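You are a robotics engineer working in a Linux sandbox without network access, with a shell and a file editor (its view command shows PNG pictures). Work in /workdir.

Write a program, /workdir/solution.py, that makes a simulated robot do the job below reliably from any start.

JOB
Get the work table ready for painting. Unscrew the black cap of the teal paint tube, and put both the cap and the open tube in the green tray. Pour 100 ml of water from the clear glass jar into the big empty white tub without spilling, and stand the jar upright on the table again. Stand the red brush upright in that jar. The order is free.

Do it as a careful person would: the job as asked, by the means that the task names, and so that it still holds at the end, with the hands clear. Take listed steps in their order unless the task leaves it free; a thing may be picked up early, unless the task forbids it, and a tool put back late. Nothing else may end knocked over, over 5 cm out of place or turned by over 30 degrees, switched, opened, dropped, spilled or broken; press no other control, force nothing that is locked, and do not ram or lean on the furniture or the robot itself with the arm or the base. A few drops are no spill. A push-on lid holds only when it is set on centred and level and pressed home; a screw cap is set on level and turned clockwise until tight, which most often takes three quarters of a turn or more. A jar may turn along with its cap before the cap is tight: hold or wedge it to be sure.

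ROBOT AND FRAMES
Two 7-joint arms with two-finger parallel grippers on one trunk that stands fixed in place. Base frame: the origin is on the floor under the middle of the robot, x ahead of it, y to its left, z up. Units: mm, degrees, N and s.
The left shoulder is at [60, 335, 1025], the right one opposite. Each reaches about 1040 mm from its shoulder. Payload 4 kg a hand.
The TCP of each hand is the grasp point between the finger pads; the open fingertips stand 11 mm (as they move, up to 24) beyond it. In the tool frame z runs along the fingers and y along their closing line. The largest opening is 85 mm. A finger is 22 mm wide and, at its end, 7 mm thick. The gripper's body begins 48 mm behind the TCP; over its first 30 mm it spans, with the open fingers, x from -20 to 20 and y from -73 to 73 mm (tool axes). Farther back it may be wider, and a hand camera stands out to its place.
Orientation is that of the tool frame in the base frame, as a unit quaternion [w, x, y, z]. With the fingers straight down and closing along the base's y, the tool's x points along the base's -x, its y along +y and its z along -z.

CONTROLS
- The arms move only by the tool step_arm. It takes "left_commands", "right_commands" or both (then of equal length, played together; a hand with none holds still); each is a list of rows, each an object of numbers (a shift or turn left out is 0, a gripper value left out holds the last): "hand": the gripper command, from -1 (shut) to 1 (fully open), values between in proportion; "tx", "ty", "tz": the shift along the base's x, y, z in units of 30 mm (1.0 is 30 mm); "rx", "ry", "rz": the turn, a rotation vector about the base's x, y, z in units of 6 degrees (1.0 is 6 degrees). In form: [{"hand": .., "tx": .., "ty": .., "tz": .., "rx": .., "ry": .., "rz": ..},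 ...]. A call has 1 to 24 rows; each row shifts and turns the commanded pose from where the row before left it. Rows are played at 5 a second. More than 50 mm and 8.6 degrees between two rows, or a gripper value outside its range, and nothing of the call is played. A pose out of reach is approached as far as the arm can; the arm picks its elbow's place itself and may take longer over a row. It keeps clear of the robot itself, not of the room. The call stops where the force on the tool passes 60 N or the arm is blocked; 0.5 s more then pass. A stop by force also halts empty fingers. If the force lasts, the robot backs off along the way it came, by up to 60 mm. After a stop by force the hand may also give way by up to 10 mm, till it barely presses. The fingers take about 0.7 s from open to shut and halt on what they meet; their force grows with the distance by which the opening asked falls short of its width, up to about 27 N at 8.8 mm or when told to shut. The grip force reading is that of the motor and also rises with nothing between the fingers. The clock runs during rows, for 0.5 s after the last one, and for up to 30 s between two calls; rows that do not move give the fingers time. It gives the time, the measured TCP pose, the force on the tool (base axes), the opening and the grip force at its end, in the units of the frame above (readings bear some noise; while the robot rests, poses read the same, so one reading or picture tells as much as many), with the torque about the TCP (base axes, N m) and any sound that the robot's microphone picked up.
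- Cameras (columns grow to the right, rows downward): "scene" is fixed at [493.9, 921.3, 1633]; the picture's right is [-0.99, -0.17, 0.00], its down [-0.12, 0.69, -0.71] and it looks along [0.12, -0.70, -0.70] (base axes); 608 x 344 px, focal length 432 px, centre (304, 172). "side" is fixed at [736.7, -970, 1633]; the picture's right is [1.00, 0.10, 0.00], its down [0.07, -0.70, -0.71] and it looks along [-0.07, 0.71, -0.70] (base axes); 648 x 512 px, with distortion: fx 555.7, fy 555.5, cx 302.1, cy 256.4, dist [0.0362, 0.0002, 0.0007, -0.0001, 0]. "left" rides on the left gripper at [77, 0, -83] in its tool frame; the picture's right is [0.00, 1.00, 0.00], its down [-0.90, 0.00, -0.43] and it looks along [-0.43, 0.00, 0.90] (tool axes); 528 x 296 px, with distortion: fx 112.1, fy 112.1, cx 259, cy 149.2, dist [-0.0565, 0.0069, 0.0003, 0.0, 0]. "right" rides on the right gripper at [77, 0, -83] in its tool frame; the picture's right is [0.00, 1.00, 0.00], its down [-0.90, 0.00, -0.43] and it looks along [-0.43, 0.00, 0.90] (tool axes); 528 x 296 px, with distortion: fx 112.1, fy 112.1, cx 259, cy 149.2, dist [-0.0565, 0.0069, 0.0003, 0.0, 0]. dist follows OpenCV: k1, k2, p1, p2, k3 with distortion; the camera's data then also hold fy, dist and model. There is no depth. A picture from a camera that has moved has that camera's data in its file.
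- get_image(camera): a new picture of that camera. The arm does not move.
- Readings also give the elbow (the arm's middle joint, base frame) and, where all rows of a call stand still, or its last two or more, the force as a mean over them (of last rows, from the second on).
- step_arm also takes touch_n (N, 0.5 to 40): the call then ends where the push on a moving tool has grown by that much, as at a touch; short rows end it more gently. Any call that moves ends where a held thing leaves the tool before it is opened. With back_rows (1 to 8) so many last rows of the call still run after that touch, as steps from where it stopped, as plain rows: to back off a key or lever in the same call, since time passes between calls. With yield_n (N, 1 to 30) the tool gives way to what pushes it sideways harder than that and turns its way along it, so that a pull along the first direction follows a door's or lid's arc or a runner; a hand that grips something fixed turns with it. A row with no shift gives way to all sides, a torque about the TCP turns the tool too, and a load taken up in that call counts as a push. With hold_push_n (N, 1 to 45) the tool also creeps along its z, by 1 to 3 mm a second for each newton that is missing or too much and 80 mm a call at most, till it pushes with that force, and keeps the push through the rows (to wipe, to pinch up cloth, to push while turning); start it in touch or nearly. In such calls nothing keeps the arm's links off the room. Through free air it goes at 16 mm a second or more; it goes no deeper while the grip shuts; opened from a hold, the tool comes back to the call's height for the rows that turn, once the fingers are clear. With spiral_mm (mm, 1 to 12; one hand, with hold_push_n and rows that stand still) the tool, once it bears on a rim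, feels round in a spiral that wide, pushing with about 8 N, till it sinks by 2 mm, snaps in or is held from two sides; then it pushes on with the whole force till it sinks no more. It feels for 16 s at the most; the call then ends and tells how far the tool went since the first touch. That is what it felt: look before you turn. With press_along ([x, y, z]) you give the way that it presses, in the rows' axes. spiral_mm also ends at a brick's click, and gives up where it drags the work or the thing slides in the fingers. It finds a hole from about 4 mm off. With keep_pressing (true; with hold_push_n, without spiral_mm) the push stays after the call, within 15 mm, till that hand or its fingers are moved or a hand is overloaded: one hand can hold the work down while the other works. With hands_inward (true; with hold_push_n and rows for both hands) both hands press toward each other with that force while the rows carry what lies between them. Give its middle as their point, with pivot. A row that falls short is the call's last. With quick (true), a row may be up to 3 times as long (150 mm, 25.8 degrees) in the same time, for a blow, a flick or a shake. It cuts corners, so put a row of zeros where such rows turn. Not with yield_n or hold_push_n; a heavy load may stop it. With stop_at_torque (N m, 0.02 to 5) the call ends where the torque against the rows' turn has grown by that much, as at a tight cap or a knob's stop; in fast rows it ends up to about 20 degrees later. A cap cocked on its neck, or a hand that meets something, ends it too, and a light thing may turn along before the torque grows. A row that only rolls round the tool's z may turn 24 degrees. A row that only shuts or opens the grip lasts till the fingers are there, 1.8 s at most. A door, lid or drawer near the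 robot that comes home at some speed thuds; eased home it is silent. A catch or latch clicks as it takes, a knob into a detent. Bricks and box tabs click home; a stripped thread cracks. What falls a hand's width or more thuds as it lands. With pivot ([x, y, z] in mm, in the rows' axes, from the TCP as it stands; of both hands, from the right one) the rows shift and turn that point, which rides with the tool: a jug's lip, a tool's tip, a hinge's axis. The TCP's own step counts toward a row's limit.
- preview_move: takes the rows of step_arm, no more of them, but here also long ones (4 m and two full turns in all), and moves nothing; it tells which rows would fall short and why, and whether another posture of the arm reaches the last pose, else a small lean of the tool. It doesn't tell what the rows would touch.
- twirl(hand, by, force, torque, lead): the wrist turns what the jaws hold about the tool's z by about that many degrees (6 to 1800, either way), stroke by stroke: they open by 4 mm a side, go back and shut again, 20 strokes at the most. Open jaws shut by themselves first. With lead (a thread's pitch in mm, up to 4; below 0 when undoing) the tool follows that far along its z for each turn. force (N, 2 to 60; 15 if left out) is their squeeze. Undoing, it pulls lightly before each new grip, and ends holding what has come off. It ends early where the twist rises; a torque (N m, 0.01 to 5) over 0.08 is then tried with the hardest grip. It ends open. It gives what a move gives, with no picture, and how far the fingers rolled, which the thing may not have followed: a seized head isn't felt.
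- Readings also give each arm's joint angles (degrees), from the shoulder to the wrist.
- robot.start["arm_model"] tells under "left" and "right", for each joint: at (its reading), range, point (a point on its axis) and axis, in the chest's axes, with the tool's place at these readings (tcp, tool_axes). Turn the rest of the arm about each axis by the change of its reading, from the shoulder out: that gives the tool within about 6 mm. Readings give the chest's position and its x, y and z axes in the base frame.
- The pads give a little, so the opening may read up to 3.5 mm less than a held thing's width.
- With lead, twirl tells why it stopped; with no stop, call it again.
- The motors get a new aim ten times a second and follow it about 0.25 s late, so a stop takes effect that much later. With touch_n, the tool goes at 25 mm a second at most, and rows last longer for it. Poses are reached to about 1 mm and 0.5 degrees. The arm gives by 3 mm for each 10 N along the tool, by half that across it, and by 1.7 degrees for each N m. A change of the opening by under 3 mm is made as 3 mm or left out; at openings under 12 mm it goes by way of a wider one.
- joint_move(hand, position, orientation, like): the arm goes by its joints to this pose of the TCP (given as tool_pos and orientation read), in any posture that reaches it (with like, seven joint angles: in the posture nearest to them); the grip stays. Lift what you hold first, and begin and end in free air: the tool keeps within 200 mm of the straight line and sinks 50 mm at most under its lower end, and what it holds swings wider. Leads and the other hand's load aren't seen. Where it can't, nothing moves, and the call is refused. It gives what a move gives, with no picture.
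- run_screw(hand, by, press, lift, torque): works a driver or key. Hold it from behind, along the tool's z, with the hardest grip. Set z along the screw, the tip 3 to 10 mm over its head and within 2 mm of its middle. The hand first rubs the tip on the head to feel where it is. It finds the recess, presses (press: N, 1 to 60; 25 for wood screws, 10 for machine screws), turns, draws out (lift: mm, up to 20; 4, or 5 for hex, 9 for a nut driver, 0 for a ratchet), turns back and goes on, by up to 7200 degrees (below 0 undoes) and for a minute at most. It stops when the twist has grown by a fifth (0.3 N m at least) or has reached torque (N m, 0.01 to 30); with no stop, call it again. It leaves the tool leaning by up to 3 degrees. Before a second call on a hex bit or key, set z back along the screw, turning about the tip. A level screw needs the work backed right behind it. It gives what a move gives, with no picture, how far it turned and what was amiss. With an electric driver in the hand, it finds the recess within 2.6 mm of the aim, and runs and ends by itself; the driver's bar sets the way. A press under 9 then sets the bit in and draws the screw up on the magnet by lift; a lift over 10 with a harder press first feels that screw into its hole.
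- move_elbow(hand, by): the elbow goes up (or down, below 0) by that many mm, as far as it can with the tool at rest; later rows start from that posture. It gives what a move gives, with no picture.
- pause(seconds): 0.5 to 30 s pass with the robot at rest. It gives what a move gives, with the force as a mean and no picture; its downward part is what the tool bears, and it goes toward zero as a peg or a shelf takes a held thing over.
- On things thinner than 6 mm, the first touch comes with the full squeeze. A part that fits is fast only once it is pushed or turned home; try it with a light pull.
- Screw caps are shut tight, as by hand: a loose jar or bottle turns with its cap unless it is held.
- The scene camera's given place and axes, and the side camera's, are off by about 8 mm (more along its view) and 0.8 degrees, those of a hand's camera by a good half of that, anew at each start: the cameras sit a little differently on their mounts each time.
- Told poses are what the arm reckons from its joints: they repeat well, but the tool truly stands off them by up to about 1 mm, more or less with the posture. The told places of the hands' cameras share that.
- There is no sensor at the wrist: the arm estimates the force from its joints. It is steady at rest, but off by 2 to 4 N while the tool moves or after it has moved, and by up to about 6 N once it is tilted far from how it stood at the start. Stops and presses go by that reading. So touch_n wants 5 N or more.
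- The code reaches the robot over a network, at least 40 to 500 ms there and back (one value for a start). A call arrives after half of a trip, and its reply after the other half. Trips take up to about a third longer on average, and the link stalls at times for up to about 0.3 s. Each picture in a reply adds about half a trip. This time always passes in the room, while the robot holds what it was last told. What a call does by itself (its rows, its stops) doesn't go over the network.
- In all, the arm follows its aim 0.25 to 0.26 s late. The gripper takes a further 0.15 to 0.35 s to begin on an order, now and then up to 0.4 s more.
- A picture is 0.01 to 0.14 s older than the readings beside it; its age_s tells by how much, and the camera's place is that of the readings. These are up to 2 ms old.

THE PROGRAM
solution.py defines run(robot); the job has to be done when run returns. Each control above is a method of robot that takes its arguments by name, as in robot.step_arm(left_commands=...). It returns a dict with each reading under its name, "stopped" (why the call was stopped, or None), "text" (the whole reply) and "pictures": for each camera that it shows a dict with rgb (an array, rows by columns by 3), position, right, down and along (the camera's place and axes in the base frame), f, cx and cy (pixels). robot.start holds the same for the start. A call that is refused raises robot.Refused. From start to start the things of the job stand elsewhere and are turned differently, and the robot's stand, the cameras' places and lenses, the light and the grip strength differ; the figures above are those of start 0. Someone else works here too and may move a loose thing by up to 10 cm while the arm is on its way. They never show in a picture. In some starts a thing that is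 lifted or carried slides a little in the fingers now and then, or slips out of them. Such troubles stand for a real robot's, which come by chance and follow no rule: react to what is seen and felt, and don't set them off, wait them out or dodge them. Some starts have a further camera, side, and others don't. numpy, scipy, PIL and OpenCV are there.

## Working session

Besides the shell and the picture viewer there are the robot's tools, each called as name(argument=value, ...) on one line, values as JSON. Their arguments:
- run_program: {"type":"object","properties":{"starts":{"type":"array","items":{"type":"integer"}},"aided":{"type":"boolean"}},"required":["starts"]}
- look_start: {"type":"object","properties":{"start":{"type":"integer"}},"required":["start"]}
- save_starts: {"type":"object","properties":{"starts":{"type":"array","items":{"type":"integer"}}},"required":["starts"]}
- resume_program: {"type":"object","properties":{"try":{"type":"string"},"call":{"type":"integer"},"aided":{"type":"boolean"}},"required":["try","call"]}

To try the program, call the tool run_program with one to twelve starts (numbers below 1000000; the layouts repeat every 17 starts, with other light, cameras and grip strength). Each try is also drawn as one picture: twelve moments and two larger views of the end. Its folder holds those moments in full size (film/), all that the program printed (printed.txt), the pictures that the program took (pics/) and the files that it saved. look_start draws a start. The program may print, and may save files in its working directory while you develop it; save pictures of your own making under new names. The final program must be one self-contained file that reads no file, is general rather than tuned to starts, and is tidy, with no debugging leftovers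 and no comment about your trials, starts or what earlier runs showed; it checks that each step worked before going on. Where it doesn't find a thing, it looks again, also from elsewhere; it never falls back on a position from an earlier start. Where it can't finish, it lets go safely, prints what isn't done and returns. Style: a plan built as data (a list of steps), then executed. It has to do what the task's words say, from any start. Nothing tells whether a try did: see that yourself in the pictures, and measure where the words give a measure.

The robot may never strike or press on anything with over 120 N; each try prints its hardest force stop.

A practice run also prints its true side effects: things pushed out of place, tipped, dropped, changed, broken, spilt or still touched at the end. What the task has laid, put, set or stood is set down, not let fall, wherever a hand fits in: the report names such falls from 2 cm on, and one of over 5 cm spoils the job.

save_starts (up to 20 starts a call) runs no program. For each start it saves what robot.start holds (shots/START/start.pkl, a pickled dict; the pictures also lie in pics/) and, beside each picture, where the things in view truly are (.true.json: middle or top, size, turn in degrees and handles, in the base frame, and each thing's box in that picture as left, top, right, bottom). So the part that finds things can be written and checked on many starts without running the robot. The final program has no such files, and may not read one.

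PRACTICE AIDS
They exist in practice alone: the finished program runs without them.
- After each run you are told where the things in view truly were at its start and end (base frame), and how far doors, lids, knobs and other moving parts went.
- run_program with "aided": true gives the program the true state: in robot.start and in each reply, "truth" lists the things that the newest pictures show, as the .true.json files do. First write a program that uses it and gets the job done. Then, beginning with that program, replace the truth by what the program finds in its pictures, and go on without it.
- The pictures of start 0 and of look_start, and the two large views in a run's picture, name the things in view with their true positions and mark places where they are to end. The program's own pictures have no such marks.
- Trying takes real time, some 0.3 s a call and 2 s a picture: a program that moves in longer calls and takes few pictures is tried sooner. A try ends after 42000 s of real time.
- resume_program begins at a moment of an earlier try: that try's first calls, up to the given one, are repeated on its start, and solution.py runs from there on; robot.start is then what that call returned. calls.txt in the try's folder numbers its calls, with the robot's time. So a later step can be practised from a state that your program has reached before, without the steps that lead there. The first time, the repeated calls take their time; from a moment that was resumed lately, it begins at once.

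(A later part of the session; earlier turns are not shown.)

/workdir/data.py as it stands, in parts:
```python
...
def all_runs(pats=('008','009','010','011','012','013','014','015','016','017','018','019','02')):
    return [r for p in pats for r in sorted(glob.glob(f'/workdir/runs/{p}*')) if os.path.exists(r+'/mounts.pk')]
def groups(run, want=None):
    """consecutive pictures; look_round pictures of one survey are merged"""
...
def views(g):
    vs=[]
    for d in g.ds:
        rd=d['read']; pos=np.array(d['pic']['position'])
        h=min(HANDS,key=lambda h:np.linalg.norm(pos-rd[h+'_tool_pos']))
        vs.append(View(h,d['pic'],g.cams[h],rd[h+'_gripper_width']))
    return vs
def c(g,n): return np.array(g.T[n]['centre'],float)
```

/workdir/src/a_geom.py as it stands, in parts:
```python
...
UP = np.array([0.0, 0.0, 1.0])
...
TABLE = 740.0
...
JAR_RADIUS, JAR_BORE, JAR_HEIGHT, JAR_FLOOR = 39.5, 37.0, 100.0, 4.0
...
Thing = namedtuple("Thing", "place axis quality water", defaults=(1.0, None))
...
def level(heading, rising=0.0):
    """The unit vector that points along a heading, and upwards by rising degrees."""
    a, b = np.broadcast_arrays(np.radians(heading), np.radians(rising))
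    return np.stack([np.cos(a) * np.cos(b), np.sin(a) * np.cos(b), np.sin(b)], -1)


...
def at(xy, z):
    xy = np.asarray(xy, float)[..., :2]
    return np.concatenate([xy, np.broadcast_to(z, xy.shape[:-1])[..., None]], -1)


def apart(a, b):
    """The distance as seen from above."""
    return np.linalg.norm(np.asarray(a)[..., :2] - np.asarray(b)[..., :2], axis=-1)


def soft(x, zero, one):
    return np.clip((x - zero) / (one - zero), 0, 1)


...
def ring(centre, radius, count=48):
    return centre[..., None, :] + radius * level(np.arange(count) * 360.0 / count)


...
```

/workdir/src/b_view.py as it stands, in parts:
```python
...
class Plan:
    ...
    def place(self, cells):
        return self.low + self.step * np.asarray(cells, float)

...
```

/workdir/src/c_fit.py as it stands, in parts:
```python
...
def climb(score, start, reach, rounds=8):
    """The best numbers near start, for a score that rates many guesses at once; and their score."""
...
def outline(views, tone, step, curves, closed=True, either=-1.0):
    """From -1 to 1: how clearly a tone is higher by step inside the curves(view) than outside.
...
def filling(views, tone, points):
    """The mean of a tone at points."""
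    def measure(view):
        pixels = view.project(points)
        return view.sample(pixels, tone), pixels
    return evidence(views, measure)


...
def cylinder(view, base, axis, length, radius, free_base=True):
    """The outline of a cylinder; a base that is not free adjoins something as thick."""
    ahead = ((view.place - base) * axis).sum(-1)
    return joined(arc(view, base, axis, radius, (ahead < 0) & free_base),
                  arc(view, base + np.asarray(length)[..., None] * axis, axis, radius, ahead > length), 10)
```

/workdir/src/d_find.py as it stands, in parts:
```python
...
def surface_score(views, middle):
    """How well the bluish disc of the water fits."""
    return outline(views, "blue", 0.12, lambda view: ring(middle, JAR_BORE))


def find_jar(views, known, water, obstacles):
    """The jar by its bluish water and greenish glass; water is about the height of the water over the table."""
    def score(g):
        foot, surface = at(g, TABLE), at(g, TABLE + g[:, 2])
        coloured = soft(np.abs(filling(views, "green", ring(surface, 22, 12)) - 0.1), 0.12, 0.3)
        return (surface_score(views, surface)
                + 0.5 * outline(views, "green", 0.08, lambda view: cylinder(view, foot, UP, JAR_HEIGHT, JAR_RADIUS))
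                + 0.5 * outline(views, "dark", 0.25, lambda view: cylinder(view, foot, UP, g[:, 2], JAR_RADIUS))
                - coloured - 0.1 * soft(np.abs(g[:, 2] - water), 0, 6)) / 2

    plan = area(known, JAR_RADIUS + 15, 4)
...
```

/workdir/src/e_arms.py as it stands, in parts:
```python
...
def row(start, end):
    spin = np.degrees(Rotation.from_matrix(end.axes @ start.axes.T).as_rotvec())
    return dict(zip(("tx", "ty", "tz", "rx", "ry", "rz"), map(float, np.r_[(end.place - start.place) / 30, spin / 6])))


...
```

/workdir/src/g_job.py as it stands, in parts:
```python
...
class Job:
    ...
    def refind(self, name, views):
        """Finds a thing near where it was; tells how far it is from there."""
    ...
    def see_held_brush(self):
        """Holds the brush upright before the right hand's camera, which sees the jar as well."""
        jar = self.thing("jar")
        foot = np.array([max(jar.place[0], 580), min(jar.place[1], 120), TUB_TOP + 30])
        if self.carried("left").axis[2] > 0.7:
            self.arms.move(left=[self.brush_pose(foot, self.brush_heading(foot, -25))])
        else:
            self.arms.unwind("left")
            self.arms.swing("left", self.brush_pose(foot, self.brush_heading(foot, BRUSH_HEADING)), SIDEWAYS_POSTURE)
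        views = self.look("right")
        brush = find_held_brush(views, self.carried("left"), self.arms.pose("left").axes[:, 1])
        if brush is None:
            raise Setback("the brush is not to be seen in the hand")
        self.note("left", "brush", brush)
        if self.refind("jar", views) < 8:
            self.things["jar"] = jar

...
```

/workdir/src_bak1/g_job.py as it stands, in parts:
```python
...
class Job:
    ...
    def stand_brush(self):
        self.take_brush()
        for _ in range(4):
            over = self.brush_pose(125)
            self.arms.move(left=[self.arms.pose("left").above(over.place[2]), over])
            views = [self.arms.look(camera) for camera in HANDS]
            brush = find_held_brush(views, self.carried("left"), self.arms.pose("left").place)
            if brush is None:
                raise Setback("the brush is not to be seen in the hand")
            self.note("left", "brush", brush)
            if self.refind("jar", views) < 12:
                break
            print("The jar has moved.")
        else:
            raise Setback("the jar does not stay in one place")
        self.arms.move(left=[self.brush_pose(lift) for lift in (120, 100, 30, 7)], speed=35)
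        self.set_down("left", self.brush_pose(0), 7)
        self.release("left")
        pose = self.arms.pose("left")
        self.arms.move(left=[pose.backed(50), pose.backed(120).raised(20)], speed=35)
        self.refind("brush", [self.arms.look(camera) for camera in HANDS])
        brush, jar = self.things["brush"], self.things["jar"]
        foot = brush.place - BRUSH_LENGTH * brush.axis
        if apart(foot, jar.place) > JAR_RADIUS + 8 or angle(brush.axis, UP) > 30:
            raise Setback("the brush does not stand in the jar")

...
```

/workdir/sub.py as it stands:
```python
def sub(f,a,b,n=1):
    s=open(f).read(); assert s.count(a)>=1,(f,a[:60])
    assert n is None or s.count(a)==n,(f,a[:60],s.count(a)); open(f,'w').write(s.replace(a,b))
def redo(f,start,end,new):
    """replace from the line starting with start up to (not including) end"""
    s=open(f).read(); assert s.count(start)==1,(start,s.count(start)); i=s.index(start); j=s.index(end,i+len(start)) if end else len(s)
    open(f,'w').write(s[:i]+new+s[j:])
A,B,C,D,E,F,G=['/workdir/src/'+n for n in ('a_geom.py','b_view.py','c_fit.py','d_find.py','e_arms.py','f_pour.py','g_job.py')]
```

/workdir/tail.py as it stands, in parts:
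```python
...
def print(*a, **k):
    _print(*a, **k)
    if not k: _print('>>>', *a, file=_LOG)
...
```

View /workdir/v/g.png

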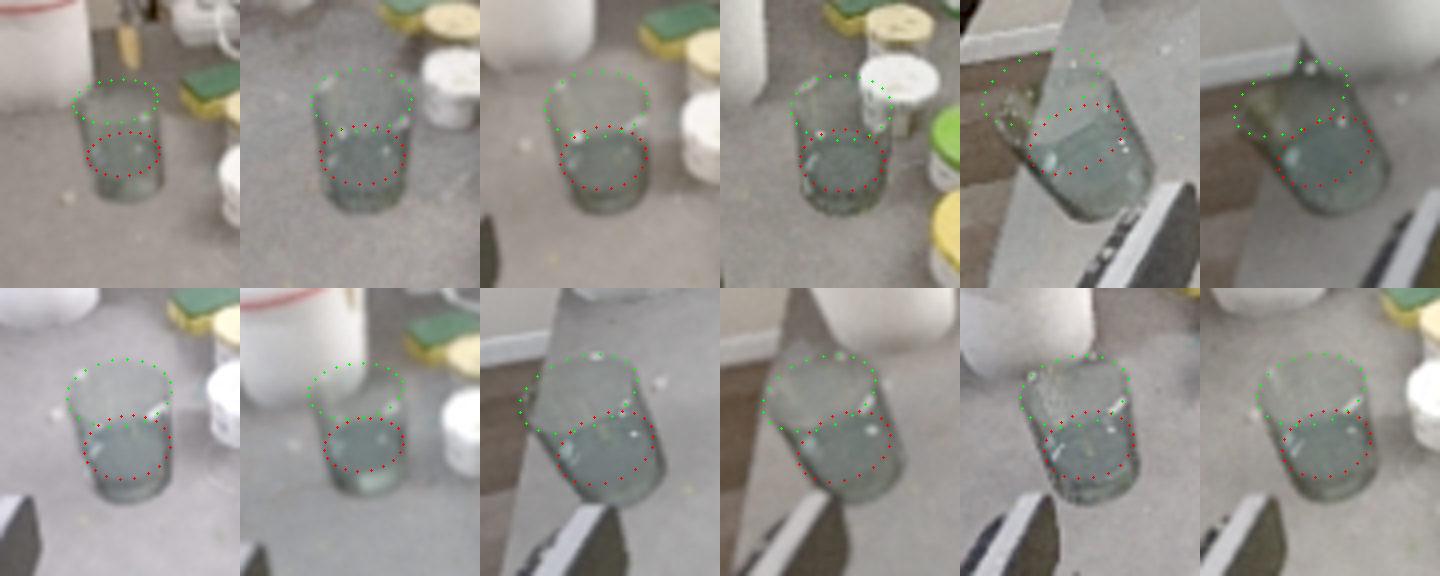

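```bash
cd /workdir && cat > e31.py <<'EOF'
from data import *
def sc(views,g,water):
    foot, surface = at(g, TABLE), at(g, TABLE + g[:, 2])
    coloured = soft(np.abs(filling(views, "green", ring(surface, 22, 12)) - 0.1), 0.12, 0.3)
    return np.array([surface_score(views, surface), outline(views, "green", 0.08, lambda view: cylinder(view, foot, UP, JAR_HEIGHT, JAR_RADIUS)),
                outline(views, "dark", 0.25, lambda view: cylinder(view, foot, UP, g[:, 2], JAR_RADIUS)), coloured,
                outline(views, "dark", 0.25, lambda view: cylinder(view, foot, UP, JAR_HEIGHT, JAR_RADIUS))])
for r in all_runs(sys.argv[1].split(',')):
    for g in groups(r,('see_held_brush',)):
        vs=views(g); j=at(c(g,'jar'),740); t=find_jar(vs,g.things['jar'],38.5,np.zeros((0,4)))
        tot=lambda G:(np.array([1,.5,.5,-1,0])@sc(vs,G,38.5))/2
        g0,q0=climb(tot,[*j[:2],37],[2,2,1],4)
        off=[climb(tot,[*(j+25*level(a))[:2],37],[2,2,1],4)[1] for a in range(0,360,45)]
        print(g.tag,'best',sc(vs,np.array([[*t.place[:2],t.water]]),0).ravel(),'%.2f'%t.quality,'true',sc(vs,g0[None],0).ravel(),'%.2f'%q0,'off25 max %.2f'%max(off))
EOF
python3 e31.py 014
```

```text
014/101:91 best [0.52 0.48 0.71 0.   0.65] 0.55 true [0.52 0.46 0.7  0.   0.64] 0.55 off25 max 0.49
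014/85:91 best [0.41 0.49 0.72 0.   0.6 ] 0.51 true [0.45 0.45 0.73 0.   0.61] 0.52 off25 max 0.40
014/86:91 best [0.53 0.37 0.77 0.   0.62] 0.55 true [0.55 0.39 0.79 0.   0.61] 0.57 off25 max 0.39
014/87:91 best [0.64 0.53 0.67 0.   0.55] 0.62 true [0.64 0.57 0.68 0.   0.53] 0.63 off25 max 0.35
014/88:91 best [0.44 0.35 0.31 0.   0.19] 0.38 true [0.31 0.44 0.25 0.   0.3 ] 0.33 off25 max 0.31
014/89:91 best [0.66 0.45 0.37 0.   0.52] 0.54 true [0.67 0.43 0.26 0.   0.53] 0.51 off25 max 0.41
014/90:91 best [0.52 0.42 0.78 0.   0.71] 0.56 true [0.53 0.45 0.81 0.   0.7 ] 0.58 off25 max 0.34
014/91:92 best [0.53 0.47 0.7  0.   0.57] 0.56 true [0.54 0.48 0.7  0.   0.56] 0.57 off25 max 0.39
014/93:91 best [0.37 0.5  0.52 0.   0.42] 0.44 true [0.37 0.52 0.53 0.   0.4 ] 0.45 off25 max 0.22
014/94:91 best [0.43 0.39 0.47 0.   0.4 ] 0.43 true [0.43 0.42 0.45 0.   0.37] 0.44 off25 max 0.27
014/95:91 best [0.55 0.45 0.82 0.   0.78] 0.59 true [0.56 0.48 0.84 0.   0.78] 0.61 off25 max 0.34
014/96:91 best [0.6  0.42 0.78 0.   0.74] 0.60 true [0.61 0.43 0.79 0.   0.74] 0.61 off25 max 0.41
```

```bash
cd /workdir && python3 - <<'EOF'
from sub import *
sub(D,'''                - coloured - 0.1 * soft(np.abs(g[:, 2] - water), 0, 6)) / 2
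''','''                + (0.2 * soft(apart(g, known.place), 15, 4) if known else 0.0)
                - coloured - 0.1 * soft(np.abs(g[:, 2] - water), 0, 6)) / 2
''')
sub(G,'if self.refind("jar", views) < 8:','if self.refind("jar", views) < 12:')
EOF
cat > e32.py <<'EOF'
from data import *
from multiprocessing import Pool
def one(r):
    out=[]; rng=np.random.default_rng(0)
    for g in groups(r,('see_held_brush',)):
        vs=views(g); j=at(c(g,'jar'),740); row=[]
        for d in (0,25,25,40,40,70,100):
            k=Thing(j+d*level(rng.uniform(0,360)+int(r[-2:])*40),UP); t=find_jar(vs,k,38.5,np.zeros((0,4)))
            row.append('None' if t is None else '%d:%2.0f q%.2f'%(d,apart(t.place,j),t.quality))
        out.append(g.tag+'  '+'  '.join(row))
    return out
print('\n'.join(sum(Pool(2).map(one,all_runs(('014',))),[])))
EOF
python3 e32.py
```

```text
014/101:91  0: 4 q0.65  25: 7 q0.56  25: 7 q0.55  40: 7 q0.55  40: 6 q0.56  70: 7 q0.56  100: 7 q0.56
014/85:91  0: 4 q0.61  25: 7 q0.51  25: 7 q0.51  40: 7 q0.51  40: 7 q0.51  70: 7 q0.51  100: 7 q0.51
014/86:91  0: 2 q0.65  25: 2 q0.55  25: 1 q0.55  40: 1 q0.55  40: 1 q0.55  70: 2 q0.55  100: 2 q0.55
014/87:91  0: 3 q0.72  25: 3 q0.62  25: 3 q0.62  40: 3 q0.62  40: 3 q0.62  70: 3 q0.62  100: 3 q0.62
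014/88:91  0: 4 q0.43  25:26 q0.38  25:26 q0.38  40:26 q0.38  40:26 q0.38  70:26 q0.38  100:198 q0.35
014/89:91  0: 6 q0.60  25:11 q0.54  25:11 q0.54  40:11 q0.54  40:11 q0.54  70:11 q0.54  100:10 q0.54
014/90:91  0: 1 q0.66  25: 1 q0.56  25: 1 q0.56  40: 1 q0.56  40: 1 q0.56  70: 1 q0.56  100: 1 q0.56
014/91:92  0: 2 q0.66  25: 2 q0.56  25: 2 q0.56  40: 2 q0.56  40: 2 q0.56  70: 2 q0.56  100: 2 q0.56
014/93:91  0: 2 q0.54  25: 1 q0.44  25: 2 q0.44  40: 2 q0.44  40: 2 q0.44  70: 2 q0.44  100: 1 q0.44
014/94:91  0: 2 q0.53  25: 2 q0.43  25: 2 q0.43  40: 2 q0.43  40: 2 q0.43  70: 2 q0.43  100: 2 q0.43
014/95:91  0: 2 q0.69  25: 2 q0.59  25: 2 q0.59  40: 2 q0.59  40: 2 q0.59  70: 2 q0.59  100: 2 q0.59
014/96:91  0: 3 q0.70  25: 4 q0.60  25: 4 q0.60  40: 4 q0.60  40: 4 q0.60  70: 4 q0.60  100: 4 q0.60
```

```bash
cd /workdir && ls && wc -l src/*.py && cat build.sh
```

```text
__pycache__
base0.py
build.sh
crops.py
data.py
dev.py
dry.py
e1.py
e10.py
e11.py
e12.py
e13.py
e14.py
e15.py
e16.py
e17.py
e18.py
e19.py
e2.py
e20.py
e21.py
e22.py
e23.py
e24.py
e25.py
e26.py
e27.py
e27b.py
e28.py
e29.py
e3.py
e30.py
e31.py
e32.py
e4.py
e5.py
e6.py
e7.py
e8.py
e9.py
ed1.py
ed2.py
ed3.py
ed4.py
ed5.py
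ed6.py
ed7.py
ed8.py
ed9.py
ev.py
evs.sh
exp1.py
exp2.py
fake.py
fk.py
gd.py
kin.py
layouts.pk
lg.py
lg2.py
mont.py
pics
plot.py
runs
shots
solution.py
src
src_bak1
src_bak2
src_bak3
src_bak4
src_bak5
start0
sub.py
t1.py
t2.py
t3.py
t4.py
t5.py
t6.py
t7.py
t8.py
tail.py
truth.py
v
  137 src/a_geom.py
  224 src/b_view.py
   85 src/c_fit.py
  286 src/d_find.py
  145 src/e_arms.py
   49 src/f_pour.py
  651 src/g_job.py
 1577 total
#!/bin/bash
# usage: build.sh [extra files...]
cd /workdir && cat src/*.py "$@" > solution.py && python3 -m py_compile solution.py && wc -l solution.py
```

```bash
cd /workdir && cat src/g_job.py | sed -n 1,330p
```

```text
# ---------------------------------------------------------------- the job

THINGS = ("tray", "tub", "jar", "tube", "brush", "cap")

# Places to look from, as (TCP, heading, tilt) of the left hand; the right hand's are their mirror images.
FIRST_LOOKS = [((580, 190, 1010), -140, 0), ((520, 230, 1000), -85, 50), ((500, 180, 1000), -40, 20), ((540, 170, 1000), 15, 25)]
FURTHER_LOOKS = [((560, 340, 1060), 5, 15), ((620, 190, 1030), -55, 20), ((470, 190, 1010), -10, 15)]
OUT_OF_THE_WAY = ((480, 520, 1050), -20, 25)
BESIDE_TUB = Pose(np.array([380.0, 620.0, 1120.0]), attitude(-60, 40))

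# Joint angles near which an arm has room for what follows.
FIRST_POSTURE = [18.0, 33.0, 6.0, 68.0, -4.0, 79.0, 128.0]
ELBOW_UP = [20.0, 25.0, 0.0, 100.0, 0.0, 50.0, 0.0]
BESIDE_TUB_POSTURE = [-50.0, 30.0, 20.0, 70.0, -40.0, 110.0, 130.0]
SIDEWAYS_POSTURE = [10.0, 40.0, 0.0, 125.0, 60.0, -70.0, 0.0]

# For each thing: the opening to come with, the opening to ask for, and the readings that mean it is held.
Grip = namedtuple("Grip", "wide shut least most")
GRIPS = {"tube": Grip(66, 25, 30, 47), "cap": Grip(62, 15, 20, 44), "jar": Grip(85, 0, 72, 83), "brush": Grip(40, 0, 2, 16)}

# What a hand holds: its name, how it sits in the tool's axes, and the pose in which it was taken.
Load = namedtuple("Load", "name held taken")


def vantage(hand, place, heading, tilt):
    return Pose(np.multiply(place, [1.0, SIDES[hand], 1.0]), attitude(SIDES[hand] * heading, tilt))


class Job:
    """What is known of the table and what the hands hold, and the steps that change it."""

    def __init__(self, robot):
        self.arms = Arms(robot)
        self.things, self.loads, self.pots = {}, {}, []
        self.capped, self.stowed = True, set()
        self.full, self.water = None, USUAL_WATER

    # ------------------------------------------------------------ looking

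    def find(self, name, views, known=None):
        tray = self.things.get("tray")
        return {"tray": lambda: find_tray(views, known),
                "tub": lambda: find_tub(views, known),
                "jar": lambda: find_jar(views, known, self.water, self.obstacles("jar", "brush", "tube", "cap")),
                "tube": lambda: find_tube(views, known, tray, self.capped),
                "brush": lambda: find_brush(views, known, self.things.get("jar")),
                "cap": lambda: find_cap(views, known, tray, self.obstacles("cap", "tray"))}[name]()

    def thing(self, name):
        if name not in self.things:
            raise Setback(f"the {name} has not been found")
        return self.things[name]

    def look(self, *cameras):
        return [self.arms.look(camera) for camera in cameras]

    def refind(self, name, views):
        """Finds a thing near where it was; tells how far it is from there."""
        before = self.thing(name)
        now = self.find(name, views, before)
        if now is None:
            raise Setback(f"the {name} is not to be seen where it was")
        self.things[name] = now
        return float(apart(now.place, before.place))

    def look_round(self, hands, places):
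        views = []
        for place in places:
            self.arms.move(**{hand: [vantage(hand, *place)] for hand in hands})
            views += self.look(*hands)
        return views

    def take_stock(self, views):
        """Finds all that is not in a hand; tells what is missing."""
        names = [name for name in THINGS if not self.holder(name) and not (name == "cap" and self.capped)]
        for name in names:
            known = self.things.pop(name, None)
            near, anywhere = known and self.find(name, views, known), self.find(name, views)
            if near or anywhere:
                self.things[name] = near if near and not (anywhere and anywhere.quality > near.quality + 0.05) else anywhere
        return [name for name in names if name not in self.things]

    def survey(self):
        for hand in HANDS:
            self.arms.swing(hand, vantage(hand, *FIRST_LOOKS[0]).raised(50), FIRST_POSTURE)
        views = self.look_round(HANDS, FIRST_LOOKS)
        self.arms.cameras, agreeing = calibrate(views)
        if self.take_stock(views) or agreeing < 400:
            views += self.look_round(HANDS, FURTHER_LOOKS)
            self.arms.cameras, agreeing = calibrate(views)
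            self.take_stock(views)
        jar = self.things.get("jar")
        self.pots = [pot for pot in find_pots(views) if not jar or apart(pot, jar.place) > JAR_RADIUS + 20]

    def obstacles(self, *ignored):
        """What stands on the table, as upright cylinders (x, y, radius, top)."""
        seen = {name: thing for name, thing in self.things.items() if name not in ignored and not self.holder(name)}
        parts = [(*pot, POT_RADIUS, POT_TOP) for pot in self.pots]
        for name, (place, axis, *_) in seen.items():
            if name == "tray":
                parts += [(*p[:2], 9, TRAY_RIM) for p in tray_rim(place, heading_of(axis), 4)]
            elif name == "tube":
                parts += [(*(place + s * axis)[:2], 25, place[2] + 24) for s in range(-60, 76, 15)]
            elif name == "brush":
                parts += [(*(place - 150 * axis)[:2], 62, TABLE + 105), (*(place - 50 * axis)[:2], 20, place[2])]
            else:
                radius, top = {"tub": (TUB_RADIUS, TUB_TOP), "jar": (JAR_RADIUS, TABLE + JAR_HEIGHT),
                               "cap": (22, place[2] + CAP_RADIUS)}[name]
                parts.append((*place[:2], radius, top))
        return np.reshape(parts, (-1, 4))

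    # ------------------------------------------------------------ holding

    def holder(self, name):
        return next((hand for hand, load in self.loads.items() if load.name == name), None)

    def holds(self, hand):
        grip = GRIPS[self.loads[hand].name]
        return grip.least < self.arms.opening(hand) < grip.most

    def carried(self, hand):
        """Where the thing in a hand is; raises if it is gone."""
        if not self.holds(hand):
            raise Setback(f"the {self.loads[hand].name} is not in the {hand} hand")
        return self.arms.pose(hand).carrying(self.loads[hand].held)

    def note(self, hand, name, thing):
        """Remembers how a thing sits in a hand."""
        pose = self.arms.pose(hand)
        self.loads[hand] = Load(name, pose.own(thing), self.loads[hand].taken if hand in self.loads else pose)
        self.stowed.discard(name)

    def pinch(self, hand, name, point, headings, tilts):
        """The pose in which to take a lying thing from above, across one of some headings; the first tilt is liked best."""
        parts, grip = self.obstacles(name), GRIPS[name]

        def options():
            for heading, tilt, lean in product(headings, tilts, (0, -12, 12, -24, 24)):
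                pose = Pose(point, turn(level(heading), lean) @ attitude(heading, tilt))
                lowest = min(hand_points(pose, opening)[:, 2].min() for opening in (grip.wide, grip.least))
                pose = pose.backed(max(floor_under(self.things.get("tray"), point) + 0.5 - lowest, 0) / -pose.axes[2, 2])
                low_enough = hand_points(pose, grip.least)[:, 2].min() < point[2] - 3
                if low_enough and reaches(hand, pose) and reaches(hand, pose.backed(120)):
                    room = min(clearance(hand_points(pose, grip.wide), parts), 12)
                    yield room - 0.1 * abs(tilt - tilts[0]) - 0.3 * abs(lean) - 0.03 * abs(wrap(heading - 15)), pose
        return choose(options(), f"take the {name}")

    def close_in(self, hand, name, grasp_for, stages, watchers=()):
        """Nears a thing by stages (back, up), finding it anew at each; returns the pose to grasp it in."""
        for _ in range(4):
            for number, (back, up) in enumerate(stages):
                stage = grasp_for(self.thing(name)).backed(back).raised(up)
                way = [] if number else [self.arms.pose(hand).above(960), stage.above(960)]
                self.arms.move(**{hand: [*way, stage]}, openings={hand: GRIPS[name].wide})
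                if self.refind(name, self.look(hand, *watchers)) > 12:
                    print(f"The {name} has moved.")
                    break
            else:
                return grasp_for(self.things[name])
        raise Setback(f"the {name} does not stay in one place")

    def grasp(self, hand, name, pose):
        if self.arms.feel(hand, pose, 10) > 5:
            raise Setback(f"the {hand} hand met something on its way to the {name}")
        self.arms.grip(hand, GRIPS[name].shut)
        self.note(hand, name, self.things[name])
        self.carried(hand)

    def pick_up(self, name, grasp_for):
        """The right hand takes a thing that lies on the table or in the tray."""
        pose = self.close_in("right", name, grasp_for, [(120, 0), (50, 0)])
        self.grasp("right", name, pose)
        self.arms.move(right=[hovering(pose)], speed=35)
        self.arms.unwind("right")

    def set_down(self, hand, pose):
        """Lowers a load till it stands; an early touch counts only when it is felt again."""
        self.carried(hand)
        if self.arms.pose(hand).place[2] > pose.place[2] + 2 * GAP:
            self.arms.feel(hand, pose.raised(GAP), 7)
        for _ in range(4):
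            before = self.arms.pose(hand).place[2]
            self.arms.feel(hand, pose.raised(-GAP), 7, 2.5)
            if self.arms.pose(hand).place[2] < pose.place[2] + 6 or self.arms.pose(hand).place[2] > before - 2:
                break
        self.things[self.loads[hand].name] = self.carried(hand)

    def open_fingers(self, hand):
        self.arms.grip(hand, min(self.arms.opening(hand) + 22, 85))
        self.loads.pop(hand, None)

    def lift_clear(self, hand):
        pose, name = self.arms.pose(hand), self.loads[hand].name if hand in self.loads else None
        if name is None:
            self.open_fingers(hand)
        if name == "jar":
            upright = pose_for(self.loads[hand].held, 0, UP, pose.axes).axes
            path = [pose.raised(20), Pose(pose.above(1000).raised(20).place, upright)]
        elif name in (None, "cap"):
            path = [pose.backed(60), pose.backed(60).above(1030)]
        else:
            path = [pose.above(1120 if name == "brush" else 1030)]
        self.arms.play(eased({hand: [pose, *path]}, 25.0, 5.0, 3))
        if self.arms.pose(hand).place[2] < 1000:
            self.arms.move(**{hand: [pose.above(1030)]}, speed=25)

    def take_note_of_losses(self):
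        self.arms.call("pause", seconds=1.0)
        for hand in [hand for hand in self.loads if not self.holds(hand)]:
            lost = self.loads.pop(hand)
            print(f"The {lost.name} is out of the {hand} hand.")
            self.things[lost.name] = self.arms.pose(hand).carrying(lost.held)
            self.open_fingers(hand)

    def regroup(self):
        """After a setback: lifts the hands clear and looks over the table again, from other places."""
        self.take_note_of_losses()
        for hand in HANDS:
            self.lift_clear(hand)
        lookers = [hand for hand in HANDS if hand not in self.loads or self.loads[hand].name in ("tube", "cap")]
        for hand in sorted(HANDS, key=lambda hand: -abs(self.arms.pose(hand).place[1] - SHOULDERS[hand][1])):
            pose, first = self.arms.pose(hand), vantage(hand, *FURTHER_LOOKS[0])
            if hand in lookers:
                if hand in self.loads:
                    self.arms.unwind(hand)
                self.arms.swing(hand, first, ELBOW_UP)
            else:
                self.arms.move(**{hand: [Pose(at(first.place, pose.place[2]), pose.axes)]}, speed=25, ease=3)
        self.take_stock(self.look_round(lookers, FURTHER_LOOKS))

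    def put_back(self, hand):
        """Sets a load down where it was taken; the cap goes to a free part of the table."""
        load, way = self.loads[hand], UP
        if load.name == "cap":
            spots = Plan((520, -200), (660, 160), 20).points(TABLE).reshape(-1, 3)
            berth = choose(self.cap_berths(hand, spots), "set the cap on the table")
        elif load.name == "jar":
            berth = self.jar_berth()
        else:
            berth = load.taken
            way = berth.carrying(load.held).axis if load.name == "brush" else UP
        over = berth.shifted(150 * way)
        start = self.arms.pose(hand).above(over.place[2])
        self.arms.move(**{hand: [start, over.above(start.place[2]), over, berth.shifted(SLIDE * way)]}, speed=25, ease=3)
        self.set_down(hand, berth)
        self.open_fingers(hand)
        self.arms.move(**{hand: [berth.backed(60), berth.backed(100).raised(50)]}, speed=35)

    def let_go_safely(self):
        """Sets down what the hands still hold, and lifts them clear."""
        for hand in HANDS:
            try:
                self.take_note_of_losses()
                self.lift_clear(hand)
                if hand in self.loads:
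                    self.put_back(hand)
                self.arms.swing(hand, vantage(hand, *OUT_OF_THE_WAY), ELBOW_UP)
            except Setback as setback:
                print(f"While clearing the {hand} hand: {setback}.")

    # ------------------------------------------------------------ tube and cap

    def tube_grasp(self, tube):
        return self.pinch("right", "tube", tube.place + TUBE_HOLD * tube.axis, [heading_of(tube.axis)], (25, 10, 0, -10, -25))

    def take_tube(self):
        if not self.holder("tube"):
            self.pick_up("tube", self.tube_grasp)

    def see_held_tube(self):
        tube = find_held_tube(self.look(*HANDS), self.carried("right"), self.arms.pose("right").axes[:, 1])
        if tube is None:
            raise Setback("the tube is not to be seen in the hand")
        self.note("right", "tube", tube)
        return tube

    def unscrew_cap(self):
        """The right hand holds the tube out to the left hand, which twirls the cap off."""
        def at_cap(tube):
            axes = turn(tube.axis, 90) @ attitude(heading_of(-tube.axis), angle(tube.axis, UP))
            return Pose(tube.place + (CAP_SEAT + CAP_LENGTH) * tube.axis, axes)

        if not self.capped:
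            return
        self.take_tube()
        held = self.loads["right"].held
        show = pose_for(held, np.array([560.0, -110.0, 910.0]), level(90, 25), attitude(90, 45))
        self.arms.move(right=[self.arms.pose("right").above(920), show], left=[at_cap(show.carrying(held)).backed(110).raised(30)],
                       openings={"left": 56})
        self.arms.move(left=[at_cap(self.see_held_tube()).backed(40)])
        if self.arms.feel("left", at_cap(self.see_held_tube()), 10) > 5:
            raise Setback("the left hand met something on its way to the cap")
        wrist = self.arms.posture("left")[6]
        for _ in range(3):
            reply = self.arms.call("twirl", hand="left", by=-720, lead=-3, force=25, torque=1.0)
            self.carried("right")
            if "come off" in reply["text"]:
                break
        else:
            raise Setback("the cap did not come off")
        self.capped, pose = False, self.arms.pose("left")
        self.note("left", "cap", Thing(pose.backed(-CAP_LENGTH / 2).place, pose.axes[:, 2]))
        self.arms.move(left=[pose.backed(80)], speed=25)
        self.carried("left")
        self.arms.roll("left", wrist)
        self.carried("left")
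        self.carried("right")

    def tray_spots(self):
        tray = self.thing("tray")
        return tray_rim(at(tray.place, TRAY_FLOOR), heading_of(tray.axis), 52)

    def tube_berth(self):
        """The right hand's pose that lays the tube well inside the tray and leaves room for the cap."""
        tray, held, spots = self.thing("tray"), self.loads["right"].held, self.tray_spots()
        cap = self.things["cap"].place if self.in_tray("cap") else spots[apart(spots, SHOULDERS["left"]).argmin()]

        def options():
            for spot in Plan(tray.place[:2] - 90, tray.place[:2] + 91, 15).points(TRAY_FLOOR + 14).reshape(-1, 3):
                for heading in range(-90, 151, 15):
                    body = line(spot - TUBE_TAIL * level(heading), spot + TUBE_TAIL * level(heading), 5)
                    margin = inside(tray, body).min()
                    if margin > 38:
                        pose = pose_for(held, spot, level(heading, 5), attitude(heading, 25))
                        if reaches("right", pose) and reaches("right", hovering(pose)):
                            yield 2 * min(margin, 65) + min(apart(body, cap).min(), 120) - 0.1 * abs(heading - 30), pose
        return choose(options(), "lay the tube in the tray")
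```

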